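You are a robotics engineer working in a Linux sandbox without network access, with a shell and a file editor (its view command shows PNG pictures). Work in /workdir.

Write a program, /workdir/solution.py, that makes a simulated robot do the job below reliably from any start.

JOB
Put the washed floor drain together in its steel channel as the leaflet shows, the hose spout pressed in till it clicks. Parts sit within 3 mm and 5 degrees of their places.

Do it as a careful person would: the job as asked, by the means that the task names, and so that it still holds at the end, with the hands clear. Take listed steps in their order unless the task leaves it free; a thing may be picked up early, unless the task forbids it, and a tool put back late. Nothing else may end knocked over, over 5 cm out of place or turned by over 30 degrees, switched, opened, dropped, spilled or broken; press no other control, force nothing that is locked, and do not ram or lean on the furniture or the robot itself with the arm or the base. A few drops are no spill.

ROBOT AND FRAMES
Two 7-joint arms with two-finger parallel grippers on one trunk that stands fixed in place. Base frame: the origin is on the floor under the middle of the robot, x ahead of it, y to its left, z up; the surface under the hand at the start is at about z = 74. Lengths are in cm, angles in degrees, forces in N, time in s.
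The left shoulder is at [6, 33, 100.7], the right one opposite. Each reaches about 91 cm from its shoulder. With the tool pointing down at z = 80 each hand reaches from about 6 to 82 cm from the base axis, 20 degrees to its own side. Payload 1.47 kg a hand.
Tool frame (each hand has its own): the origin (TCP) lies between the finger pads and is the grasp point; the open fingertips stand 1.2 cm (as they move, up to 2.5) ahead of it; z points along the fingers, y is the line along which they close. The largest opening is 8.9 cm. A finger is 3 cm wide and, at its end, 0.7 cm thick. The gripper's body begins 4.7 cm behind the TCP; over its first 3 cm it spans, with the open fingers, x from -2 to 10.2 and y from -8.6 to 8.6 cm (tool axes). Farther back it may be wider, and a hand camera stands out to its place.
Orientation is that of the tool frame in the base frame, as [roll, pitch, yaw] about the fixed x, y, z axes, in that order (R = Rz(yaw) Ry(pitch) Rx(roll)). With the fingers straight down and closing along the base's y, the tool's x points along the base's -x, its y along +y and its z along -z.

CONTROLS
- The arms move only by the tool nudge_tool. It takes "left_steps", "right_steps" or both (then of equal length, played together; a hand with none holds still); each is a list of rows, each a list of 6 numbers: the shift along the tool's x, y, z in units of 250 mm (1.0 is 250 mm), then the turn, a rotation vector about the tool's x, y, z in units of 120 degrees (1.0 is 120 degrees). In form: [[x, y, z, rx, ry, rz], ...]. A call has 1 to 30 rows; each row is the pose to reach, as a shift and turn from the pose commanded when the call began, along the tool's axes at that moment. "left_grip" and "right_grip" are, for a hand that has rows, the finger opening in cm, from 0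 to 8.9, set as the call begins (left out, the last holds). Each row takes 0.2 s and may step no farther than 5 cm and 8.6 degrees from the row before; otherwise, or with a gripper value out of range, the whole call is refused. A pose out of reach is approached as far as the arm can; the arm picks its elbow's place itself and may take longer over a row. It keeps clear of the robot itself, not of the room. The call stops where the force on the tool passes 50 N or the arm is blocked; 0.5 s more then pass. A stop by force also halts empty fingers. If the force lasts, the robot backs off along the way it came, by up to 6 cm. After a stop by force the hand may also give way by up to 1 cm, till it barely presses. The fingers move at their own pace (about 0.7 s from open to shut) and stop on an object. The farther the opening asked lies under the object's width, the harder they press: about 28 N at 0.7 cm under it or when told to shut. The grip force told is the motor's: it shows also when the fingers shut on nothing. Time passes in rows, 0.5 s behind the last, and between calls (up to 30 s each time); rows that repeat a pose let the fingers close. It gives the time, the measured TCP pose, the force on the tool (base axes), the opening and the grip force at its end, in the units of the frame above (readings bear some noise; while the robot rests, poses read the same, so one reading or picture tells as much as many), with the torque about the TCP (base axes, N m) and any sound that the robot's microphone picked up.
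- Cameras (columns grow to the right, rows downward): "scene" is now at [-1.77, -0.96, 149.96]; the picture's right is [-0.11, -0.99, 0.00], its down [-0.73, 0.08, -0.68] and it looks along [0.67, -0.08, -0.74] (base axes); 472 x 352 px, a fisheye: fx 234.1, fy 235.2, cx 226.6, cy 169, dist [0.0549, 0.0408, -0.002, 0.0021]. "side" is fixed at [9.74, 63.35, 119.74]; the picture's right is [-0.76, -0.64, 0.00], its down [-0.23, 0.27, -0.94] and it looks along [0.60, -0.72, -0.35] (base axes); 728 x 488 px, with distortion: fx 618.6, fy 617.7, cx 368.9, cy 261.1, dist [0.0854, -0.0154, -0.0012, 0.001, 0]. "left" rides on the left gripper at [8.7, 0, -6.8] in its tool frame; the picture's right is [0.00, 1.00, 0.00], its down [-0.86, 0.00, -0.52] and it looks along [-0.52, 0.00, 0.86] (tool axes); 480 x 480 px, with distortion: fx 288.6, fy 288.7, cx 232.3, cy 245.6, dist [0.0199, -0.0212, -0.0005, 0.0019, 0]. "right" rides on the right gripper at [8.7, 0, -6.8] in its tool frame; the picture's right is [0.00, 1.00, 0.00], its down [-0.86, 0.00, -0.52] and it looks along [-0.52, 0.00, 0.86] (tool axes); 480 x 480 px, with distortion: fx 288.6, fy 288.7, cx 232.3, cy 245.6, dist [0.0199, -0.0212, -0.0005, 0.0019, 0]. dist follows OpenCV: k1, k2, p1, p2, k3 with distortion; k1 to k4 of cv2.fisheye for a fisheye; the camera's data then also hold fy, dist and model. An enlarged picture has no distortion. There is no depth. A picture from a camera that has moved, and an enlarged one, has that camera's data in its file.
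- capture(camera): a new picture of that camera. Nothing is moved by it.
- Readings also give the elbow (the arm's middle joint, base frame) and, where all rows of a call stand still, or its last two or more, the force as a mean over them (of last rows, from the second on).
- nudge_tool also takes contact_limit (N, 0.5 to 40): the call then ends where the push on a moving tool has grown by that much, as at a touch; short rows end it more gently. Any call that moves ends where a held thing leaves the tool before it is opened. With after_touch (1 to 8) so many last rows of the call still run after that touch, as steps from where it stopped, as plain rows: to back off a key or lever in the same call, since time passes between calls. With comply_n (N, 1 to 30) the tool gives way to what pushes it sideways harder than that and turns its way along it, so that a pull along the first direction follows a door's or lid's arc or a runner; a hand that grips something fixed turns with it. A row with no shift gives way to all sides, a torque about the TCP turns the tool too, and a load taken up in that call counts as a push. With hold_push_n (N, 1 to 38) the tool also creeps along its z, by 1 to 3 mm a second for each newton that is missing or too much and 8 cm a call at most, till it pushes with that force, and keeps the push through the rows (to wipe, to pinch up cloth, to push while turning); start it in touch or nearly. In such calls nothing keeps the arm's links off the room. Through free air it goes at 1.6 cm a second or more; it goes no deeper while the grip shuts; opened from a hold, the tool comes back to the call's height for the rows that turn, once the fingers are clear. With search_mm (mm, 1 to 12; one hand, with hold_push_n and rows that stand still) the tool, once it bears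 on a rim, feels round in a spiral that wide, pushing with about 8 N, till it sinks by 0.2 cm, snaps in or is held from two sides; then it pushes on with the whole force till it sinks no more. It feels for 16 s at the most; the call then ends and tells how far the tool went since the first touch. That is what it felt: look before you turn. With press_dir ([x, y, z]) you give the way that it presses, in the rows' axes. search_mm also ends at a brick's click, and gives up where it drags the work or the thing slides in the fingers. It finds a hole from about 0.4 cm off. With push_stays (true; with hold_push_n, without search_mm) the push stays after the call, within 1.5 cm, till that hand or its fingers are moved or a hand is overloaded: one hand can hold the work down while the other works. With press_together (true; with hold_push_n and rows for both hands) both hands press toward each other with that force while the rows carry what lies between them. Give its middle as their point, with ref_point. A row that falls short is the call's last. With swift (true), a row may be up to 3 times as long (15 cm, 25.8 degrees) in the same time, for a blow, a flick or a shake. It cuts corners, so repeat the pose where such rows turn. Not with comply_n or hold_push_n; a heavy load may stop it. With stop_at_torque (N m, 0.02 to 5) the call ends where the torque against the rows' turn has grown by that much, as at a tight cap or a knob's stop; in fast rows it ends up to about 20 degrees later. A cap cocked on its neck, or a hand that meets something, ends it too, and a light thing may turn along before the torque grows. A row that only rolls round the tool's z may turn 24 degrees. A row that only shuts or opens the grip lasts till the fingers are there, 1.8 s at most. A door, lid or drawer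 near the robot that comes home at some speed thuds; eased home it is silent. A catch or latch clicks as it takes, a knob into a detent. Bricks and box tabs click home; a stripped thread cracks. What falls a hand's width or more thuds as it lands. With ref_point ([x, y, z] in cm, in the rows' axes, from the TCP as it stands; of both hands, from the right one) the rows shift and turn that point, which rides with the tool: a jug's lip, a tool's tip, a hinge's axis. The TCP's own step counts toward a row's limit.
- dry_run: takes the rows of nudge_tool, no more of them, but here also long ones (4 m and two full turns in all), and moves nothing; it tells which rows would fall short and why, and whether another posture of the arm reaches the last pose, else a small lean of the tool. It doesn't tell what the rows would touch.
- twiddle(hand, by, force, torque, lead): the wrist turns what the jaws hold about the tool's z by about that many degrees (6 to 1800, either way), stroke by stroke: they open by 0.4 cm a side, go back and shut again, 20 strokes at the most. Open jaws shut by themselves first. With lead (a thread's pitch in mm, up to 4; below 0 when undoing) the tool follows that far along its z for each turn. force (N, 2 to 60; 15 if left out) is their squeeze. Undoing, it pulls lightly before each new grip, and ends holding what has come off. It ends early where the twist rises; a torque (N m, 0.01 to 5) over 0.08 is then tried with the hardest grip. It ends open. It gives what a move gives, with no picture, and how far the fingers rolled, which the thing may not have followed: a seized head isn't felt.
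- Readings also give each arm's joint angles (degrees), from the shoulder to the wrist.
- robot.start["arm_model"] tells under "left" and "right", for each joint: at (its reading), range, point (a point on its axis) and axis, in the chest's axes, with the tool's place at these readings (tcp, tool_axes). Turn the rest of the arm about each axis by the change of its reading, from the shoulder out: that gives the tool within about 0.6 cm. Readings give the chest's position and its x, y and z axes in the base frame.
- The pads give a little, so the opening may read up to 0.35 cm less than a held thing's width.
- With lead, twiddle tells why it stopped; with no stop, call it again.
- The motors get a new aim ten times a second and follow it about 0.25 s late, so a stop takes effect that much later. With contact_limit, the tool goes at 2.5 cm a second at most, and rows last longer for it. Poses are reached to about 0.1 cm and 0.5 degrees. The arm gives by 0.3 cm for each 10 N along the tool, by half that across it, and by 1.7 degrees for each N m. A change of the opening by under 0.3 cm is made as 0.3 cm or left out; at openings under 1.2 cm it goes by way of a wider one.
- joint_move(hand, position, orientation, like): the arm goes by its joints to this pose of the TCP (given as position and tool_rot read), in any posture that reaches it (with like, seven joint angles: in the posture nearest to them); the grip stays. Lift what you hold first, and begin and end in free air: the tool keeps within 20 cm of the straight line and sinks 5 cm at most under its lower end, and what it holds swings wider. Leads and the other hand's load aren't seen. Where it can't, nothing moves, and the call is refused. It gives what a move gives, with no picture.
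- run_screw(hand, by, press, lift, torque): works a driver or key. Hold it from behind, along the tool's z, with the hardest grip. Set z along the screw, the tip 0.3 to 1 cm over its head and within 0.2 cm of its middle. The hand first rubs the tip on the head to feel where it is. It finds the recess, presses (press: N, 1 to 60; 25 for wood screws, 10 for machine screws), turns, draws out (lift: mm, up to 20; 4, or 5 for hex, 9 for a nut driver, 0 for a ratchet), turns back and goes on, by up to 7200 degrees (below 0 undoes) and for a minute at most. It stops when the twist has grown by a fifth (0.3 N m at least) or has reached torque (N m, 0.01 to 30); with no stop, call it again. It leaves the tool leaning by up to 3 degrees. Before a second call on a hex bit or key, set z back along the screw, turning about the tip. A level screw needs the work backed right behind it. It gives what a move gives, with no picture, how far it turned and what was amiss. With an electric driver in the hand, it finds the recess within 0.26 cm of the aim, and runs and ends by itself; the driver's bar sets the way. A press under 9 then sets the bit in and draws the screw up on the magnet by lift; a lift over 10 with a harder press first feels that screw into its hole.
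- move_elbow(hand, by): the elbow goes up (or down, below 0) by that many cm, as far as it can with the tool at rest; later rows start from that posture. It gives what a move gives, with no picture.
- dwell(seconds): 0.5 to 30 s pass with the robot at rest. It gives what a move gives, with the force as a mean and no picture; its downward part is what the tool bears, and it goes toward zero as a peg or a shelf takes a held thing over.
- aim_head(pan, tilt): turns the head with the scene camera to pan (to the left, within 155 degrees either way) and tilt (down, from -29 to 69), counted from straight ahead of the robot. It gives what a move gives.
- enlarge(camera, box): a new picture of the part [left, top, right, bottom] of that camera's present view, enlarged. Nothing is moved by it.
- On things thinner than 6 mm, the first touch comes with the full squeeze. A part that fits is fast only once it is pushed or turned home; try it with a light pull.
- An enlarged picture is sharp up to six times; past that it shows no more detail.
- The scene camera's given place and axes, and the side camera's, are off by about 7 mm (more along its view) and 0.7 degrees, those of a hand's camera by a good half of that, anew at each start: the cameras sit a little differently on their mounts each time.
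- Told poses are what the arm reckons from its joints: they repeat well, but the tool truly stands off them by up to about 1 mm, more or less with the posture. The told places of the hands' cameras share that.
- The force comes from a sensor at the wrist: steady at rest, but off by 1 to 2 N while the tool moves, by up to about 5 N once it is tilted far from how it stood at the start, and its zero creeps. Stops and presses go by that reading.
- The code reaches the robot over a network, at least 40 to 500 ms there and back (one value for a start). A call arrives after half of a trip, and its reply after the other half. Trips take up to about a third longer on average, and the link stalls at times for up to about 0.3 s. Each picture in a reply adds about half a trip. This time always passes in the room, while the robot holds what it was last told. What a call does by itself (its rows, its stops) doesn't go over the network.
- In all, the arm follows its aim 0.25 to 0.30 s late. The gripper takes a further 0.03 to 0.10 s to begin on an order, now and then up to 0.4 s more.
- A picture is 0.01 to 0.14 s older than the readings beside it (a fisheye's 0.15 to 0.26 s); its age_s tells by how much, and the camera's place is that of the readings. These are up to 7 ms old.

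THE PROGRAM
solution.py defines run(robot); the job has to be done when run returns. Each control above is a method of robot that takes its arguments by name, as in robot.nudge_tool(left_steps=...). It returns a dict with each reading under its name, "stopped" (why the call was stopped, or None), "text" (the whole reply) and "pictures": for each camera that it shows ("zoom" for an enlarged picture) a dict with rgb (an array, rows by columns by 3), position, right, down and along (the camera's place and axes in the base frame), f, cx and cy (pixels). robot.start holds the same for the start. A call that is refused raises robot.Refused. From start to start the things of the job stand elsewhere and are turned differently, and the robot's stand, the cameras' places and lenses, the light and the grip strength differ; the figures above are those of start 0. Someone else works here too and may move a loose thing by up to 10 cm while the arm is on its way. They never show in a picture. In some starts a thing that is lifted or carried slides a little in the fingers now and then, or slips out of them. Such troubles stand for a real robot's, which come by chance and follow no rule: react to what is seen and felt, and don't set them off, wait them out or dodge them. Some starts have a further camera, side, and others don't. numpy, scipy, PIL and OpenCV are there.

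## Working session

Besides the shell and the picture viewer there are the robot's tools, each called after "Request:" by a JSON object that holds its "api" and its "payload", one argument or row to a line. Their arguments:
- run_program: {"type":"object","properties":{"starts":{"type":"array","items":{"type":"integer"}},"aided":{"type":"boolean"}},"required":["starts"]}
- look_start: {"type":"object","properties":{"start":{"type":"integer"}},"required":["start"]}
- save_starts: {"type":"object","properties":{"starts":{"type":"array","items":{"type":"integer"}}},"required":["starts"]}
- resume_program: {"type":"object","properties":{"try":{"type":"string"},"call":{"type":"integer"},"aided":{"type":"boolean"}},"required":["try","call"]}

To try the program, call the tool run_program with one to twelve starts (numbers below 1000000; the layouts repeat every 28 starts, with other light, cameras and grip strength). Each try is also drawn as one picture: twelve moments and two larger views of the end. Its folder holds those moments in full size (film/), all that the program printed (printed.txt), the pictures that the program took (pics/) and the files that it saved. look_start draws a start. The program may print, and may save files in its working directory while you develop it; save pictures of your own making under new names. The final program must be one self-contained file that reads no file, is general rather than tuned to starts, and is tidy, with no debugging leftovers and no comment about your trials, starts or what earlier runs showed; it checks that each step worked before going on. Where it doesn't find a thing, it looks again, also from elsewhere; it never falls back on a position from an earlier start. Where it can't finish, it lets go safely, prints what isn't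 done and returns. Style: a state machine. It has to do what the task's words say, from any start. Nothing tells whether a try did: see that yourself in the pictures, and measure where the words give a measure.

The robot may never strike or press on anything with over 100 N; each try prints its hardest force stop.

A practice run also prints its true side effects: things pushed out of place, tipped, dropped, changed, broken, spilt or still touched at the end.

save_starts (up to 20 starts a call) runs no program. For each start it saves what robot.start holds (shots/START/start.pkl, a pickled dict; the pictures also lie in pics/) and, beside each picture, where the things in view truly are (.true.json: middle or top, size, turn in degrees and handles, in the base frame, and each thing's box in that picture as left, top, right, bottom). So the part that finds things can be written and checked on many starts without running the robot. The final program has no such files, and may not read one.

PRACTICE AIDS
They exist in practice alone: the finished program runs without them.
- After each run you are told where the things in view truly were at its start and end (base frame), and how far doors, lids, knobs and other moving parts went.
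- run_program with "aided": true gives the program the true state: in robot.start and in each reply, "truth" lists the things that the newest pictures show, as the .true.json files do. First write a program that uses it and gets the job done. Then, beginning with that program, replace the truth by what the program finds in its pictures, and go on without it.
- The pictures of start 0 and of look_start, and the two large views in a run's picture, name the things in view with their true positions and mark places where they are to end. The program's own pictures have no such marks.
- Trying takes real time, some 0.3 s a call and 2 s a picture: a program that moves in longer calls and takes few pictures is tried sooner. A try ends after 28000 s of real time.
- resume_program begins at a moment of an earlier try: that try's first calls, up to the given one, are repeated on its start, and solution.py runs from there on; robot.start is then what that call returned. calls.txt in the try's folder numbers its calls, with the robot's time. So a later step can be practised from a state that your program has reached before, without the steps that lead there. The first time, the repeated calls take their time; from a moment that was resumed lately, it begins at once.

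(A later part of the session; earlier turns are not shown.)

```bash
cd /workdir; cat dev/src/50_hand.py
```

```text
# ---------------------------------------------------------------- the robot

class Trouble(Exception):
    """A step did not work out."""


class Lost(Trouble):
    """The part is not where it should be."""


class Link:
    """The robot's controls, with its latest readings and a count of the clicks it has heard."""

    def __init__(self, robot):
        self.robot, self.reading, self.clicks = robot, dict(robot.start), 0

    def call(self, control, **arguments):
        try:
            reply = getattr(self.robot, control)(**arguments)
        except self.robot.Refused as refusal:
            raise Trouble(f'{control} was refused: {refusal}') from refusal
        self.reading.update(reply)
        self.clicks += bool(re.search('heard:.*(snap|click)', reply['text']))
        return reply


class Hand:
    """One arm with its gripper and camera, and the part that it holds."""

    def __init__(self, link, name):
        self.link, self.name, self.arm, self.camera = link, name, Arm(link.reading, name), Camera()
        self.bias = np.zeros(3)     # added to its readings, so that both hands agree on where the channel is
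        self.lens = View.of(link.reading['pictures'][name], Camera(), None)
        self.lens_pose = inv(self.pose) @ self.lens.told
        self.home = shift(30, 50 * self.arm.side, 108) @ aim(0, 15)
        self.other = self.load = self.grip = None
        self.asked = WIDEST

    def read(self, what):
        return np.array(self.link.reading[f'{self.name}_{what}'], float)

    @property
    def pose(self):
        return pose(Rotation.from_euler('xyz', self.read('tool_rot'), degrees=True).as_matrix(), self.read('position') + self.bias)

    @property
    def posture(self):
        return self.read('joint angles')

    @property
    def width(self):
        return float(self.read('width'))

    @property
    def balls(self):
        return np.vstack([placed(sweep(self.width), self.pose), self.arm.limbs(self.posture[None])[0]])

    @property
    def load_balls(self):
        """What it holds, as balls in the tool's frame."""
        points = put(inv(self.grip.pose), self.load.shape.sparse) if self.load else np.zeros((0, 3))
        return np.c_[points, np.full(len(points), 0.3)]

    @property
    def bulk(self):
        return np.vstack([self.balls, placed(self.load_balls, self.pose)])

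    def look(self, point=None, radius=None):
        """A picture of the surroundings of a point, or of all that the camera sees."""
        size = self.lens.size.min()
        corner, side = np.zeros(2), size
        if point is not None:
            local = put(inv(self.pose @ self.lens_pose @ self.camera.mount), point)
            depth = max(local[2], 1)
            side = np.clip(2 * radius * self.lens.focus * norm(local) / depth ** 2, size / 5, size)
            corner = np.clip(local[:2] / depth * self.lens.focus + self.lens.centre - side / 2, 0, size - side)
        reply = self.link.call('enlarge', camera=self.name, box=[int(v) for v in (*corner, *(corner + side))])
        view = View.of(reply['pictures']['zoom'], self.camera, np.vstack([self.balls, self.other.balls]))
        view.told = shift(self.bias) @ view.told
        self.mind_loads()
        return view

    def mind_loads(self):
        """Keeps track of what the hands hold, and notices when it is gone."""
        for hand in (self.other, self):
            part = hand.load
            if part:
                part.pose = hand.pose @ inv(hand.grip.pose)
                if hand.width < hand.asked + 0.2:
                    hand.load = None
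                    raise Lost(f'the {part.kind.name} has slipped out of the fingers')

    def play(self, poses, opening=None, **options):
        """Runs through these poses; tells whether it got to the end."""
        if opening is not None:
            options[f'{self.name}_grip'] = self.asked = float(np.clip(opening, 0, WIDEST))
        for chunk in np.array_split(poses, (len(poses) + 29) // 30):
            start = self.pose
            rows = [np.r_[put(inv(start), T[:3, 3]) / 25, rotation_vector(start, T) / 120].tolist() for T in chunk]
            reply = self.link.call('nudge_tool', **{f'{self.name}_steps': rows}, **options)
            options.pop(f'{self.name}_grip', None)
            self.mind_loads()
            if reply['stopped'] or (apart(self.pose, chunk[-1]) > (1, 4)).any():
                return False
        return True

    def set_fingers(self, opening):
        self.play([self.pose] * 4, opening)

    def take(self, part, grip):
        self.set_fingers(grip.width - 1)
        if not -0.55 < self.width - grip.width < 0.35:
            raise Trouble(f'the fingers closed to {self.width:.1f} cm on the {part.kind.name}')
        self.load, self.grip = part, replace(grip, pose=inv(part.pose) @ self.pose)

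    def release(self, opening):
        self.load = None
        self.set_fingers(opening)

    def back_off(self, scene):
        """Gets clear of whatever it was near to, and unwinds an arm that has twisted out of its usual posture."""
        if not self.load and self.read('grip_force') > 2.5:
            self.set_fingers(self.width + LOOSENING)
        if gap(self.bulk, self.other.bulk) < 4 and not self.load:
            self.move(self.pose @ shift(0, 0, -STANDOFF))
        self.lift(scene)
        q, cost = self.arm.solve(shift(0, 0, 9) @ self.pose[None])
        if np.isfinite(cost[0]) and np.abs(q[0] - self.posture).max() > 70 and gap(self.bulk, self.other.bulk) > 15:
            self.rise(9)
            self.swing(self.pose)

    def move(self, goal):
        """Goes straight to goal through free air; coming off a push, that takes a second go."""
        for _ in range(2):
            if self.play(line(self.pose, goal, 2, 4) + [goal]):
                return
            if self.link.reading['stopped']:
                break
        raise Trouble(f'the {self.name} hand was held up')

    def feel(self, goal, force, step):
        """Goes straight toward goal until the force has grown by so much; tells whether it got there."""
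        return self.play(line(self.pose, goal, step, 2), contact_limit=force)

    def trim(self, goal):
        """Takes out what is left between the tool and goal."""
        if (apart(self.pose, goal) > (0.07, 0.4)).any():
            self.move(goal)

    def rise(self, height):
        if height > 0.1:
            self.move(shift(0, 0, height) @ self.pose)

    def lift(self, scene):
        """Rises to the travelling height."""
        self.rise(scene.aloft().table + 1 - (self.bulk[:, 2] - self.bulk[:, 3]).min())

    def swing(self, goal):
        """Goes to goal by its joints, into the posture that the planner reckons with; this takes much free air."""
        angles = Rotation.from_matrix(goal[:3, :3]).as_euler('xyz', degrees=True)
        self.link.call('joint_move', hand=self.name, position=(goal[:3, 3] - self.bias).tolist(),
                       orientation=angles.tolist(), like=self.arm.solve(goal[None])[0][0].tolist())
        self.link.call('dwell', seconds=0.5)
        self.mind_loads()
        if (apart(self.pose, goal) > (1, 4)).any():
            raise Trouble(f'the {self.name} hand did not arrive')

    def raise_elbow(self):
        """Brings the elbow back up if it has drifted aside."""
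        q, cost = self.arm.solve(self.pose[None])
        if np.isinf(cost[0]) or norm(self.arm.forward(q)[1][0, 3] - self.read('elbow')) > 5:
            self.link.call('move_elbow', hand=self.name, by=15)
            self.mind_loads()

    def travel(self, goal, scene, opening=None):
        """Goes to goal around everything in the scene; where it falls short, it plans anew."""
        self.lift(scene)
        for _ in range(3):
            way = plan_way(self.arm, self.posture, goal, max(self.width, opening or 0), self.load_balls, scene.aloft(), self.other.bulk)
            if way is None:
                raise Trouble(f'there is no free way for the {self.name} hand')
            rows, stride = [self.pose], (2.2, 4.5) if self.load else (3.2, 6.5)
            for T, following in zip(way, [*way[1:], goal]):
                if (apart(rows[-1], following) > stride).any():
                    rows.append(T)
            for leg in np.array_split(rows[1:] + [goal, goal], len(rows) // 13 + 1):
                arrived, opening = self.play(leg, opening), None
                if 'force' in (self.link.reading['stopped'] or ''):
                    raise Trouble(f'the {self.name} hand met something')
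                self.raise_elbow()
                if not arrived:
                    break
            else:
                return
        raise Trouble(f'the {self.name} hand did not arrive')

    def park(self, scene):
        if apart(self.pose, self.home)[0] > 3:
            self.travel(self.home, scene)

    def look_at(self, points, scene, earlier=(), margin=2, leans=range(-30, 61, 15)):
        """Goes to where these points show well, and takes a picture of them."""
        middle = points.mean(0)
        for goal in plan_looks(self, points, scene, earlier, leans):
            if plan_way(self.arm, self.posture, goal, self.width, self.load_balls, scene, self.other.bulk) is not None:
                self.travel(goal, scene)
                return self.look(middle, norm(points - middle, axis=1).max() + margin)
        raise Trouble(f'the {self.name} hand finds no place to look from')
```

```bash
cd /workdir; cat dev/src/60_job.py
```

```text
# ---------------------------------------------------------------- the job

class State(Enum):
    PREPARE = auto()
    SURVEY = auto()
    CALIBRATE = auto()
    TAKE_STOCK = auto()
    NEXT_PART = auto()
    SEARCH = auto()
    FIND = auto()
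    PLAN = auto()
    MAKE_ROOM = auto()
    PICK = auto()
    INSPECT = auto()
    HAND_OVER = auto()
    PUT_DOWN = auto()
    SEAT = auto()
    CHECK = auto()
    PRESS = auto()
    REVIEW = auto()
    RECOVER = auto()
    LET_GO = auto()
    FINISH = auto()
    END = auto()


@dataclass
class Move:
    """A planned step: the state that carries it out, with the hand, the grip, the pose and the route that it needs."""
    cost: float = np.inf
    state: State = None
    hand: Hand = None
    grip: Grip = None
    target: np.ndarray = None
    route: np.ndarray = None


def cheapest(moves):
    return min(moves, key=lambda move: move.cost, default=Move())


@dataclass
class Effort:
    """What has been tried with the present part, so that no failure is repeated in the same way."""
    clicks: int = 0             # those heard before it
    steps: int = 0
    troubles: int = 0
    troubles_in_hand: int = 0
    searches: int = 0
    presses: int = 0
    last_seen: np.ndarray = None
    picks: list = field(default_factory=list)
    false_spots: list = field(default_factory=list)
    poor_views: list = field(default_factory=list)


TABLE = 74
# Where a hand looks over the table from, round by round: x, y (to its own side), z, heading (outward), lean.
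OVERVIEWS = ((50, 20, 112, 0, 42), (56, 38, 111, -10, 36), (42, 4, 112, 0, 36), (62, 14, 111, 0, 22),
             (44, 46, 112, 20, 40), (44, 24, 112, 0, 12))
CALIBRATION_LEANS = ((45, 55), (0, 10), (0, 10), (0, 10), (45, 55))
GLIMPSED, SURE, PLAIN = 1.2, 1.4, 1.9   # scores by which a thing counts as seen from afar, from close by, beyond doubt
SUPPORTED = 0.36                        # the share of its outline that has to show where a thing is expected
# How a held part may have slid: along the tool's x and z, and about its y.
SMALL_SLIPS = ((0, 0, 0), (0, 0, 14), (0, 0, -14), (0.6, 0, 0), (-0.6, 0, 0), (0, 0.6, 0))
LARGE_SLIPS = tuple(product((0, -1.2, 1.2), (0, 1), (0, -20, 20, -40, 40, -65, 65)))
NUDGES = ((0, 0), (0, 0.15), (0, -0.15), (0.15, 0), (-0.15, 0))
PUSHES = (24, 33, 40)
GIVE = 0.07                             # how far arm and fingers give, in cm for each newton
SHOVE = 4                               # how far in all the channel may be pushed to make room
MOST_STEPS = 100                        # for one part


class Job:
    def __init__(self, robot):
        self.link = Link(robot)
        self.hands = left, right = Hand(self.link, 'left'), Hand(self.link, 'right')
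        left.other, right.other = right, left
        self.table = TABLE
        self.leaflet, self.channel = Thing(KINDS['leaflet']), Thing(KINDS['channel'])
        self.parts = [Thing(KINDS[name]) for name in ORDER]
        self.hand, self.part, self.move, self.effort = left, None, None, Effort()
        self.overviews, self.rounds, self.reviews, self.calibrated, self.lost = [], 0, 0, False, False
        self.shoved = np.zeros(3)

    def run(self, state=State.PREPARE):
        while state is not State.END:
            self.effort.steps += 1
            if self.effort.steps > MOST_STEPS and state is not State.FINISH:
                state = State.LET_GO
            try:
                state = getattr(self, state.name.lower())()
            except Trouble as trouble:
                print(f'{state.name}: {trouble}')
                self.lost |= isinstance(trouble, Lost)
                state = {State.LET_GO: State.FINISH, State.FINISH: State.END}.get(state, State.RECOVER)
        missing = [part.kind.name for part in self.parts if not part.done]
        print('Not done: ' + ', '.join(missing) if missing else 'The drain is put together.')

    # ---- what is known

    def others(self, *things):
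        return [t for t in (self.leaflet, self.channel, *self.parts) if t.pose is not None and t not in things]

    def scene(self, *without):
        return Scene(self.table, self.others(*without, *(hand.load for hand in self.hands)))

    @property
    def drain(self):
        return [self.channel] + [part for part in self.parts if part.done]

    @property
    def cover(self):
        """The thing by which the drain's place is told: the grate once it is on, till then the channel."""
        return next((part for part in self.drain if part.shape is GRATE), self.channel)

    @property
    def free_seats(self):
        """The poses in the channel's frame that the present part may end in."""
        kind = self.part.kind
        taken = [part.seat for part in self.drain if part.kind is kind]
        return np.concatenate([seat @ kind.spins for seat in kind.seats if all(apart(seat, T)[0] > 1 for T in taken)])

    @property
    def clicked(self):
        return self.link.clicks > self.effort.clicks

    def misfit(self, part, seat):
        """A part's shift from a seat, and its angle to it."""
        T = inv(self.channel.pose) @ part.pose
        angle = apart(seat, T)[1] if part.kind.spin else angle_between(T[:3, 2], UP)
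        return put(T, part.shape.middle) - put(seat, part.shape.middle), angle

    def place_drain(self, T):
        """Takes T for the cover's pose, and moves the whole drain with it."""
        cover = self.cover
        T = min(T @ cover.kind.spins, key=lambda spun: apart(spun, cover.pose)[1])
        self.channel.pose = flattened(T if cover is self.channel else T @ inv(cover.seat))
        for part in self.drain[1:]:
            part.pose = self.channel.pose @ part.seat

    def nearest_hand(self, point):
        return min(self.hands, key=lambda hand: norm(point - hand.arm.shoulder) - 5 * (hand is self.hand))

    def use(self, hand):
        hand.other.park(self.scene())
        self.hand = hand
        return hand

    # ---- measuring

    def take_overviews(self):
        x, y, z, heading, lean = OVERVIEWS[self.rounds % len(OVERVIEWS)]
        self.rounds += 1
        self.overviews = []
        for hand in (self.hand, self.hand.other):
            self.use(hand).travel(shift(x, y * hand.arm.side, z) @ aim(heading * hand.arm.side, lean), self.scene(), WIDEST)
            self.overviews.append(hand.look())
            if hand.camera.table_tint is None:
                hand.camera.table_tint = np.median(self.overviews[-1].tint()[0][100:300].reshape(-1, 2), axis=0)

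    def score(self, kind, T, views, others):
        """How well the views bear out a thing, less what speaks against that place."""
        middle = put(T, kind.shape.middle)
        disproved = sum(norm(middle - spot) < 2.5 for spot in self.effort.false_spots)
        colourless = kind.colour == 'grey' and kind.seats and middle[2] > self.table + 6
        return judge(kind, T, views, others) - 0.3 * disproved + 0.3 * bool(colourless)

    def spot(self, things, spread):
        """Looks for these things in the overviews; the best matches get their places first."""
        others, found = self.others(), []
        for kind, view in product(dict.fromkeys(thing.kind for thing in things), self.overviews):
            for T in search(kind, view, np.array([62, view.eye[1], self.table]), 45, others, spread):
                found.append((self.score(kind, T, self.overviews, others), Thing(kind, T)))
        for score, match in sorted(found, key=lambda pair: -pair[0]):
            wanted = [thing for thing in things if thing.kind is match.kind and thing.pose is None]
            if score > GLIMPSED and wanted and not any(match.overlaps(other) for other in self.others()):
                wanted[0].pose = match.pose

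    def ranked(self, poses, views):
        """Poses of the present part with their scores, the likeliest first."""
        kind, others = self.part.kind, self.others(self.part)
        scored = [(self.score(kind, T, views, others), T) for T in poses
                  if not any(Thing(kind, T).overlaps(other) for other in others if other.kind is kind)]
        return sorted(scored, key=lambda pair: -pair[0]) or [(0, None)]

    def measure_drain(self, views):
        cover = self.cover
        T, support = best_fit(cover.shape, [cover.pose], views, self.others(cover), LEVEL)
        if support < SUPPORTED:
            raise Trouble('the channel is not where it was')
        self.place_drain(T)

    def search_drain(self, view, spread):
        """The cover's pose in a view, wherever it may have been moved; None if it does not show."""
        cover, others = self.cover, self.others(*self.drain)
        poses = search(cover.kind, view, cover.pose[:3, 3], 14, others, spread, 2)
        poses.append(best_fit(cover.shape, [cover.pose], [view], others, spread)[0])
        T = max(poses, key=lambda T: judge(cover.kind, T, [view], others))
        if fit(cover.shape, T, [view], others, spread, FINE)[1] > SUPPORTED:
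            return min(T @ cover.kind.spins, key=lambda spun: apart(spun, cover.pose)[1])
        return None

    def locate_drain(self, hand):
        """Finds the drain afresh, in two views that agree; returns them."""
        views, found = [], []
        for _ in range(4):
            views.append(hand.look_at(self.channel.top, self.scene(), views, margin=2 if found else 12))
            T = self.search_drain(views[-1], LEVEL)
            if T is not None:
                found = [view for view in found if apart(T, self.cover.pose)[0] < 1] + views[-1:]
                self.place_drain(T)
            if len(found) == 2:
                self.measure_drain(found)
                return found
        raise Trouble('the channel does not show')

    def measure_load(self, hand, views):
        """Finds how the held part sits in the fingers."""
        part, tool = hand.load, hand.pose
        for slips in (SMALL_SLIPS, LARGE_SLIPS):
            guesses = [tool @ shift(x, 0, z) @ turn('y', a) @ inv(hand.grip.pose) for x, z, a in slips]
            T, support = best_fit(part.shape, guesses, views, self.others(part), IN_HAND, tool[:3, :3])
            if support > SUPPORTED + 0.08:
                break
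        if support < SUPPORTED:
            raise Trouble(f'the {part.kind.name} does not show in the fingers')
        part.pose, hand.grip = T, replace(hand.grip, pose=inv(T) @ tool)

    def leave(self, climb):
        """Lets go and rises. If the part clings to a finger it is gripped again, and the state to go on with is told."""
        hand, part, before = self.hand, self.part, self.hand.pose
        hand.release(hand.grip.width + LOOSENING)
        hand.rise(3)
        view, others = hand.look(part.middle + 1.5 * UP, part.shape.radius + 3), self.others(part)
        stayed, came = (fit(part.shape, T, [view], others, LOOSE) for T in (part.pose, hand.pose @ inv(before) @ part.pose))
        if came[1] > max(stayed[1], SUPPORTED) and came[0][2, 3] - part.pose[2, 3] > 2:
            part.pose = came[0]
            hand.take(part, hand.grip)
        hand.rise(climb - 3)
        return State.INSPECT if hand.load else None

    # ---- planning

    def plan_seat(self, hand, grip):
        kind, scene, seats = self.part.kind, self.scene(self.part), self.free_seats
        if not grip.final:
            return Move()
        places = self.channel.pose @ shift(0, 0, kind.entry - OVERRUN) @ seats
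        detour = [apart(hand.pose, place @ grip.pose) @ (0.01, 0.004) * bool(hand.load) for place in places]
        cost, i = plan_release(hand.arm, grip, places, scene, scene.climb(kind.shape, places[0]), np.array(detour))
        return Move(cost, State.SEAT, hand, grip, None if i is None else seats[i])

    def seating_grips(self, hand):
        """A few different grips with which this hand could seat the part."""
        return distinct(self.part.kind.grips, 4, lambda grip: not grip.swivel and np.isfinite(self.plan_seat(hand, grip).cost))

    def plan_hand_over(self, hand, grip, takes):
        moves = []
        for taken in takes:
            cost, place, taken = plan_handover(hand.arm, grip, hand.other.arm, taken, self.part.kind, self.scene(self.part))
            if place is not None:
                moves.append(Move(3 + cost + taken.cost, State.HAND_OVER, hand, taken, place))
        return cheapest(moves)

    def plan_put_down(self, hand, grip):
        """The best way to lay the held part on a free spot, upright if that can be."""
        kind, scene, moves = self.part.kind, self.scene(self.part), []
        spots = np.array([(x, y, self.table + 2) for x, y in product(range(36, 69, 4), range(-40, 41, 4))], float)
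        room = Scene(-np.inf, scene.things).room(np.c_[spots, np.full(len(spots), kind.shape.radius)], 7)
        cost = np.abs(spots[:, :2] - (46, 10 * hand.arm.side)).sum(1) / 6 - room
        spots = spots[np.argsort(np.where(room > 1, cost, np.inf))[:min((room > 1).sum(), 12):2]]
        for tilt, rests in zip(kind.tilts, kind.rests):
            places = np.array([shift(x, y, self.table) @ rest @ spin for (x, y, _), rest, spin in product(spots, rests, kind.spins)])
            places = places.reshape(-1, 4, 4)
            places = places[(places @ grip.pose)[:, 2, 2] < -0.4]
            if len(places):
                aside = np.abs(places[:, 1, 3]) / 30
                cost, i = plan_release(hand.arm, grip, shift(0, 0, 0.15) @ places, scene, HEADROOM + 1.8, aside)
                moves.append(Move(cost + (12 if tilt else 6), State.PUT_DOWN, hand, grip, None if i is None else places[i]))
        return cheapest(moves)

    def plan_regrip(self, hand, grip, takes):
        """The best way to a new grip: one of those that the other hand takes, or any after laying the part down."""
        return cheapest([self.plan_hand_over(hand, grip, takes), self.plan_put_down(hand, grip)])

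    def plan_shove(self):
        """The best way to push the channel off the part, with both fingers against one of its sides."""
        points = put(inv(self.channel.pose) @ self.part.pose, self.part.shape.sparse)
        scene, loose, moves = self.scene(), Scene(-np.inf, self.others(*self.drain)), []
        if points[:, 2].max() > 7 or beside(points) > 7:
            return Move()
        for heading, hand in product((0, 90, 180, 270), self.hands):
            frame, way = self.channel.pose @ turn('z', heading), turn('z', heading)[:3, 0] * SHOVE
            swept = np.concatenate([put(self.channel.pose, CHANNEL.sparse + p) for p in steps(0 * way, way, 1)[2:]])
            gain = beside(points - way) - beside(points)
            if gain < 1 or norm(self.shoved + frame[:3, 0] * SHOVE) > SHOVE + 0.5 or loose.room(np.c_[swept, np.zeros(len(swept))]).min() < 0.3:
                continue
            side = frame @ shift(-np.abs(way) @ CHANNEL.half / SHOVE - 2.6, 0, 7.8)
            poses = np.array([side @ aim(back, lean) @ shift(0, 0, -fingertip(WIDEST)) for back, lean in product((0, 180), (0, 12, -12))])
            push = shift(frame[:3, 0] * (SHOVE + 1))
            cost, i, _ = best_pose(hand.arm, poses, scene, lambda poses: scene.tightness(placed(sweep(WIDEST), poses)),
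< truncated lines 305-402 >
...t.poor_views[-3:], margin=8)
        poses = search(kind, view, np.r_[middle[:2], self.table], 18, others)
        if place == 'drain':
            height = 9.3 if self.cover is self.channel else 12.3
            poses += search_tumbled(kind, view, put(channel, [(x, 0, height) for x in (-11, -4, 4, 11)]), 5, others, 16)
        score, T = self.ranked(poses, [view])[0]
        if score < GLIMPSED:
            effort.poor_views.append(view)
            return State.SEARCH
        part.pose = T
        return State.FIND

    def find(self):
        """Looks at the part from two sides, to know where and how it lies."""
        part, kind, effort = self.part, self.part.kind, self.effort
        if part.pose is None:
            return State.SEARCH
        hand, others, middle = self.use(self.nearest_hand(part.middle)), self.others(part), part.middle
        views = [hand.look_at(part.top, self.scene(), effort.poor_views[-2:], margin=4)]
        resting = self.ranked(search(kind, views[0], np.r_[middle[:2], self.table], 4, others, count=2), views)
        tumbled = [(0, None)]
        if resting[0][0] < PLAIN:
            poses = search_tumbled(kind, views[0], [middle], 3, others, 5)
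            tumbled = self.ranked(poses + [best_fit(kind.shape, [part.pose], views, others, LOOSE)[0]], views)
        score = max(resting[0][0], tumbled[0][0])
        if score > GLIMPSED:
            part.pose = (resting if resting[0][0] == score else tumbled)[0][1]
            views.append(hand.look_at(part.top, self.scene(), views, margin=4))
            resting, tumbled = (self.ranked([best_fit(kind.shape, [T], views, others, spread)[0] for s, T in group[:4] if s], views)[0]
                                for group, spread in ((resting, LEVEL), (tumbled, LOOSE)))
            score, T = resting if resting[0] > tumbled[0] - 0.08 else tumbled
        if score < SURE:
            effort.false_spots.append(middle)
            effort.poor_views.append(views[0])
            part.pose = part.pose if effort.last_seen is None else None
            return State.SEARCH
        part.pose, effort.searches, effort.last_seen = T, 0, None
        part.seat = min(self.free_seats, key=lambda seat: apart(self.channel.pose @ seat, T) @ (1, 0.02))
        off, angle = self.misfit(part, part.seat)
        return State.CHECK if norm(off[:2]) < 0.8 and off[2] < kind.mouth + 0.3 and angle < 16 else State.PLAN

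    def plan(self):
        """Chooses hand and grip: one that also seats the part if it can be, else one that leads to such a grip."""
        grips, best = self.part.kind.grips, Move()
        for pick in self.picks([grip for grip in grips if grip.final], lambda: best.cost):
            best = cheapest([best, replace(pick, cost=pick.cost + self.plan_seat(pick.hand, pick.grip).cost)])
        if best.cost > 8:
            picks = sorted(self.picks(grips), key=lambda pick: pick.cost)
            for hand in self.hands:
                own = {id(pick.grip): pick for pick in picks if pick.hand is hand}
                takes = self.seating_grips(hand.other) if own else []
                for grip in distinct((pick.grip for pick in own.values()), 6):
                    pick = own[id(grip)]
                    if pick.cost + 3 < best.cost:
                        best = cheapest([best, replace(pick, cost=pick.cost + self.plan_regrip(hand, grip, takes).cost)])
            best = cheapest([best, self.plan_shove()])
        if np.isinf(best.cost):
            raise Trouble(f'there is no way to take the {self.part.kind.name}')
        self.move = best
        return best.state

    def make_room(self):
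        """Pushes the channel a little way off a part that lies too close to it to be taken."""
        hand, start = self.use(self.move.hand), self.move.target
        hand.travel(shift(0, 0, 6) @ start, self.scene(), WIDEST)
        if not hand.feel(start, 6, 0.4):
            raise Trouble('the fingers met something')
        self.shoved += unit(self.move.route[:3, 3]) * SHOVE
        hand.feel(self.move.route @ start, 30, 0.25)
        hand.move(start)
        self.locate_drain(hand)
        return State.FIND

    def pick(self):
        part, grip, hand, effort = self.part, self.move.grip, self.use(self.move.hand), self.effort
        planned, relative, top = part.pose, inv(part.pose) @ self.move.target, self.move.route[-1]
        aside = top[:3, 3] * (1, 1, 0)
        hand.travel(top @ self.move.target, self.scene(), grip.opening)
        for stop in (aside if aside.any() else 3 * UP, 0 * UP, None):
            view = hand.look(part.middle, part.shape.radius + 1.5)
            part.pose, support = fit(part.shape, part.pose, [view], self.others(part), ON_TABLE)
            if support < SUPPORTED - 0.06 or (apart(part.pose, planned) > (0.8, 8)).any():
                part.pose = planned
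                effort.picks.append(self.move.target)
                raise Lost(f'the {part.kind.name} is not where it was')
            if stop is not None and not hand.feel(shift(stop) @ part.pose @ relative, 6, 0.5 if stop.any() else 0.3):
                effort.picks.append(self.move.target)
                raise Trouble('the fingers met something')
        hand.trim(part.pose @ relative)
        effort.picks.append(self.move.target)
        effort.clicks, effort.troubles_in_hand, effort.presses = self.link.clicks, 0, 0
        part.pose = part.swivelled(grip.swivel)
        hand.take(part, grip)
        for way in [aside + 0.3 * UP] * int(aside.any()) + [2 * UP]:
            if not hand.feel(shift(way) @ hand.pose, 12, 0.4):
                hand.release(grip.opening)
                raise Trouble(f'the {part.kind.name} is caught')
        hand.rise(top[2, 3] - 2)
        return State.INSPECT

    def inspect(self):
        """Looks at the part in the fingers and decides how it goes on from there."""
        hand, part = self.hand, self.part
        self.measure_load(hand, [hand.look(part.middle, part.shape.radius + 1.5)])
        self.move = self.plan_seat(hand, hand.grip)
        if np.isinf(self.move.cost):
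            self.move = self.plan_regrip(hand, hand.grip, self.seating_grips(hand.other))
        if np.isinf(self.move.cost):
            raise Trouble(f'there is no way on with the {part.kind.name}')
        return self.move.state

    def hand_over(self):
        part, grip, giver, taker = self.part, self.move.grip, self.use(self.hand), self.hand.other
        giver.travel(self.move.target @ giver.grip.pose, self.scene())
        taker.travel(part.pose @ grip.pose @ shift(0, 0, -STANDOFF), self.scene(), grip.opening)
        for back in (3, 0):
            self.measure_load(giver, [hand.look(part.middle, part.shape.radius + 1.5) for hand in self.hands])
            if (apart(part.pose, self.move.target) > (1, 10)).any():
                raise Trouble(f'the {part.kind.name} has slid in the fingers')
            if not taker.feel(part.pose @ grip.pose @ shift(0, 0, -back), 5, 0.3):
                raise Trouble('the hands met')
        taker.trim(part.pose @ grip.pose)
        taker.take(part, grip)
        self.hand = taker
        giver.release(giver.grip.opening)
        giver.move(giver.pose @ shift(0, 0, -STANDOFF))
        giver.park(self.scene())
        return State.INSPECT

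    def put_down(self):
        hand, place = self.use(self.hand), self.move.target
        hand.travel(shift(0, 0, HEADROOM + 1.8) @ place @ hand.grip.pose, self.scene())
        if hand.feel(shift(0, 0, 1) @ place @ hand.grip.pose, 5, 0.5):
            hand.feel(shift(0, 0, -0.2) @ place @ hand.grip.pose, 4, 0.15)
        self.effort.picks.clear()
        return self.leave(HEADROOM + 1.8) or State.FIND

    def seat(self):
        part, kind, hand = self.part, self.part.kind, self.use(self.hand)

        def goal(height, nudge=(0, 0)):
            return self.channel.pose @ shift(*nudge, height) @ part.seat @ hand.grip.pose

        def height():
            return part.pose[2, 3] - (self.channel.pose @ part.seat)[2, 3]

        part.seat = self.move.target
        climb = self.scene().climb(kind.shape, self.channel.pose @ part.seat)
        if kind.shape is GRATE:
            self.uncover_drain()
        hand.travel(goal(climb), self.scene())
        if kind.shape is not GRATE:
            self.measure_drain([hand.look()])
        for nudge in NUDGES:
            for above, force in ((kind.mouth + 0.6, 5), (kind.mouth + 0.6, None)):
                self.measure_load(hand, [hand.look(part.middle, kind.shape.radius + 1.5)])
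                if (apart(hand.pose, goal(height())) > (1.2, 5)).any():
                    hand.rise(climb - height())
                    return State.INSPECT
                if not force:
                    hand.trim(goal(above, nudge))
                elif not hand.feel(goal(above, nudge), force, 0.4):
                    raise Trouble(f'the {kind.name} met something on its way down')
            for force in (4.5, 11):
                free = hand.feel(goal(kind.entry - (0.15 if kind.entry else 0.7), nudge), force, 0.15)
                if free and not kind.entry and height() < -0.4:
                    raise Trouble(f'nothing bears the {kind.name}')
                if height() < kind.entry + 0.3:
                    return self.leave(climb) or State.CHECK
            hand.rise(kind.mouth + 0.6 - height())
        raise Trouble(f'the {kind.name} does not go in')

    def uncover_drain(self):
        """Lets the free hand measure the channel, which the held grate hides from the other."""
        hand = self.hand
        if beside(put(inv(self.channel.pose) @ self.part.pose, GRATE.sparse)) < 0:
            hand.travel(shift(0, 20 * hand.arm.side, 0) @ hand.pose, self.scene())
        self.locate_drain(hand.other)
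        hand.other.park(self.scene())

    def check(self):
        """Measures the part against its place, from two sides."""
        part, kind, hand, effort, views = self.part, self.part.kind, self.hand, self.effort, []
        for _ in range(2):
            views.append(hand.look_at(part.top, self.scene(), effort.poor_views[-2:] + views, margin=5))
        self.measure_drain(views)
        seat = self.channel.pose @ part.seat
        T, support = best_fit(kind.shape, (seat, part.pose, shift(0, 0, kind.mouth) @ seat), views, self.others(part), LOOSE)
        if support < SUPPORTED:
            effort.poor_views += views
            raise Trouble(f'the {kind.name} does not show in its place')
        part.pose = T
        off, angle = self.misfit(part, part.seat)
        snug = self.clicked if kind.clicks else off[2] < 0.1 and angle < 1.5
        if norm(off) < 0.26 and angle < 3.5 and (snug or not kind.pusher or effort.presses >= 2):
            part.done = True
            print(f'The {kind.name} sits within {10 * norm(off):.1f} mm and {angle:.1f} degrees of its place.')
            return State.NEXT_PART
        if kind.pusher and norm(off[:2]) < 0.8 and off[2] < kind.mouth + 0.3 and angle < 16 and effort.presses < len(PUSHES):
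            return State.PRESS
        return State.PLAN

    def press(self):
        """Pushes the part home with both fingertips, harder each time."""
        part, kind, scene = self.part, self.part.kind, self.scene(self.part)
        opening, height = kind.pusher
        places, moves = self.channel.pose @ part.seat @ kind.spins, []
        for hand, lean in product(self.hands, (0, 10, 20)):
            tips = Grip(shift(0, 0, height) @ aim(0, lean) @ shift(1.15 * bool(lean), 0, -fingertip(opening)), opening)
            cost, i = plan_release(hand.arm, tips, places, scene, 7)
            if i is not None:
                moves.append(Move(cost + lean / 5 + (hand is not self.hand), State.PRESS, hand, tips, places[i] @ tips.pose))
        if not moves:
            raise Trouble(f'the {kind.name} cannot be reached to press it')
        hand, home = self.use(cheapest(moves).hand), cheapest(moves).target
        relative, above = inv(self.channel.pose) @ home, max(self.misfit(part, part.seat)[0][2], 0) + 0.7
        hand.travel(shift(0, 0, 7.5) @ home, self.scene(), opening)
        self.measure_drain([hand.look()])
        home = self.channel.pose @ relative
        hand.feel(shift(0, 0, above) @ home, 5, 0.4)
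        for force in PUSHES[self.effort.presses:]:
            if hand.asked != opening:
                hand.set_fingers(opening)
            hand.trim(shift(0, 0, above) @ home)
            hand.feel(shift(0, 0, -0.3 - GIVE * force) @ home, force, 0.18)
            hand.release(opening + LOOSENING)
            hand.move(shift(0, 0, above) @ home)
            if self.clicked or not kind.clicks:
                break
        self.effort.presses += 1
        hand.rise(7)
        part.pose = self.channel.pose @ part.seat
        return State.CHECK

    def review(self):
        """Before the grate hides them: are the basket and the combs still in their places?"""
        self.reviews += 1
        views = self.locate_drain(self.hand)
        for part in self.drain[1:]:
            if not part.kind.pusher:
                part.pose, support = fit(part.shape, part.pose, views, self.others(part), LOOSE)
                off, angle = self.misfit(part, part.seat)
                part.done = support > SUPPORTED - 0.06 and norm(off) < 0.28 and angle < 4.5
        return State.FIND if all(part.done for part in self.parts[:self.parts.index(self.part)]) else State.NEXT_PART

    def recover(self):
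        """Gets the hands clear and looks afresh; a part that gives trouble in the fingers is laid down."""
        holder, effort = next((hand for hand in self.hands if hand.load), None), self.effort
        if not self.calibrated:
            return State.SURVEY
        if self.lost and self.part.pose is not None:
            effort.last_seen, effort.searches, self.part.pose = self.part.middle, 0, None
        for hand in self.hands:
            hand.back_off(self.scene())
        self.hand = holder or self.hand
        self.locate_drain(self.use(self.hand))
        self.lost, effort.troubles = False, effort.troubles + 1
        if holder:
            effort.troubles_in_hand += 1
            self.move = self.plan_put_down(holder, holder.grip) if effort.troubles_in_hand > 2 else Move()
            return self.move.state if np.isfinite(self.move.cost) else State.INSPECT
        return State.FIND if self.part and effort.troubles % 3 else State.TAKE_STOCK

    def let_go(self):
        """Lays down whatever is held."""
        for hand in self.hands:
            if hand.load:
                self.hand, self.move = hand, self.plan_put_down(hand, hand.grip)
                if np.isfinite(self.move.cost):
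                    self.put_down()
        return State.FINISH

    def finish(self):
        for hand in (self.hand, self.hand.other):
            hand.park(self.scene())
        return State.END


def run(robot):
    Job(robot).run()
```

```bash
cd /workdir; sed -n 300,405p dev/src/60_job.py
```

```text
                continue
            side = frame @ shift(-np.abs(way) @ CHANNEL.half / SHOVE - 2.6, 0, 7.8)
            poses = np.array([side @ aim(back, lean) @ shift(0, 0, -fingertip(WIDEST)) for back, lean in product((0, 180), (0, 12, -12))])
            push = shift(frame[:3, 0] * (SHOVE + 1))
            cost, i, _ = best_pose(hand.arm, poses, scene, lambda poses: scene.tightness(placed(sweep(WIDEST), poses)),
                                   [route(6)], hand.arm.solve(push @ poses)[1])
            if i is not None:
                moves.append(Move(16 + cost - gain, State.MAKE_ROOM, hand, None, poses[i], push))
        return cheapest(moves)

    def picks(self, grips, worth=lambda: np.inf):
        """The ways to take the part with these grips, as long as they cost less than is worth it."""
        part, scene = self.part, self.scene(self.part)
        routes = [route(scene.climb(part.shape, part.pose), aside) for aside in ways_out(part, self.channel)]
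        for grip, hand in product(grips, self.hands if routes else ()):
            if grip.cost >= worth():
                return
            cost, goal, shifts = plan_pick(hand.arm, part, grip, scene, routes, self.effort.picks)
            if grip.cost + cost < worth():
                yield Move(grip.cost + cost, State.PICK, hand, grip, goal, shifts)

    # ---- states

    def prepare(self):
        for hand in self.hands:
            hand.swing(hand.home)
        return State.SURVEY

    def survey(self):
        self.take_overviews()
        self.leaflet.pose = self.channel.pose = None
        self.spot([self.leaflet, self.channel], ROUGHLY_LEVEL)
        if self.channel.pose is None or (self.leaflet.pose is None and self.rounds < 3):
            return State.SURVEY
        return State.CALIBRATE

    def calibrate(self):
        """Learns from several views of the channel how each camera sits on its mount."""
        reference = None
        for hand in (self.hand, self.hand.other):
            self.use(hand)
            views, poses, poor = [], [], []
            while len(views) < len(CALIBRATION_LEANS):
                view = hand.look_at(self.channel.top, self.scene(), views + poor, leans=CALIBRATION_LEANS[len(views)])
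                T = self.search_drain(view, ROUGHLY_LEVEL)
                if T is None and len(poor) < 3:
                    poor.append(view)
                elif T is None or (poses and apart(T, poses[0])[0] > 3):
                    raise Trouble('the channel is not where it was')
                else:
                    views.append(view)
                    poses.append(T)
            T = fit_mount(hand.camera, CHANNEL, views, poses)
            T, support = fit(CHANNEL, T, views, self.others(self.channel), (1, 1, 1, 0.005, 0.005, 0.3), FINE, camera=hand.camera)
            if support < SUPPORTED:
                raise Trouble(f'the {hand.name} camera\'s views do not agree')
            if reference is not None and apart(T, reference)[0] < 0.4:
                hand.bias = hand.bias + reference[:3, 3] - T[:3, 3]
            else:
                reference = T
        self.place_drain(reference)
        self.table, self.calibrated, self.effort = reference[2, 3], True, Effort()
        return State.TAKE_STOCK

    def take_stock(self):
        """Finds everything that is still loose in overviews of the table; what is missing is looked for once more."""
        loose, leaflet = [self.leaflet] + [part for part in self.parts if not part.done], self.leaflet.pose
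        for thing in loose:
            thing.pose = None
        for _ in range(2):
            missing = [thing for thing in loose if thing.pose is None]
            if missing and not self.overviews:
                self.take_overviews()
            self.spot([thing for thing in missing if thing.shape.radius > 10], ON_TABLE)
            self.spot([thing for thing in missing if thing.shape.radius < 10], ON_TABLE)
            self.overviews = []
            if self.leaflet.pose is None:
                self.leaflet.pose = leaflet
        return State.FIND if self.part else State.NEXT_PART

    def next_part(self):
        waiting = [part for part in self.parts if not part.done]
        if not waiting:
            return State.FINISH
        self.part, self.effort = waiting[0], Effort(self.link.clicks)
        return State.REVIEW if self.part.shape is GRATE and self.reviews < 3 else State.FIND

    def search(self):
        """Looks for the part in turn around its last place, in the drain, all over the table and under the channel."""
        part, kind, effort, channel = self.part, self.part.kind, self.effort, self.channel.pose
        if part.pose is not None:
            effort.last_seen, part.pose = part.middle, None
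        place, effort.searches = ('around', 'drain', 'table', 'under')[effort.searches % 4], effort.searches + 1
        if place == 'table' or effort.last_seen is None and effort.searches == 1:
            return State.TAKE_STOCK
        if place == 'around' and effort.last_seen is not None:
            points = np.array([(*effort.last_seen[:2], self.table) + 10 * turn('z', a)[:3, 0] for a in range(0, 360, 20)])
        elif place == 'under':
            points = put(channel, [(x, (-1) ** (effort.searches // 4) * 4.5, 2) for x in range(-14, 15, 2)])
        else:
            points = self.channel.top
        middle, others = points.mean(0), self.others(part)
        view = self.use(self.nearest_hand(middle)).look_at(points, self.scene(), effort.poor_views[-3:], margin=8)
        poses = search(kind, view, np.r_[middle[:2], self.table], 18, others)
        if place == 'drain':
            height = 9.3 if self.cover is self.channel else 12.3
```

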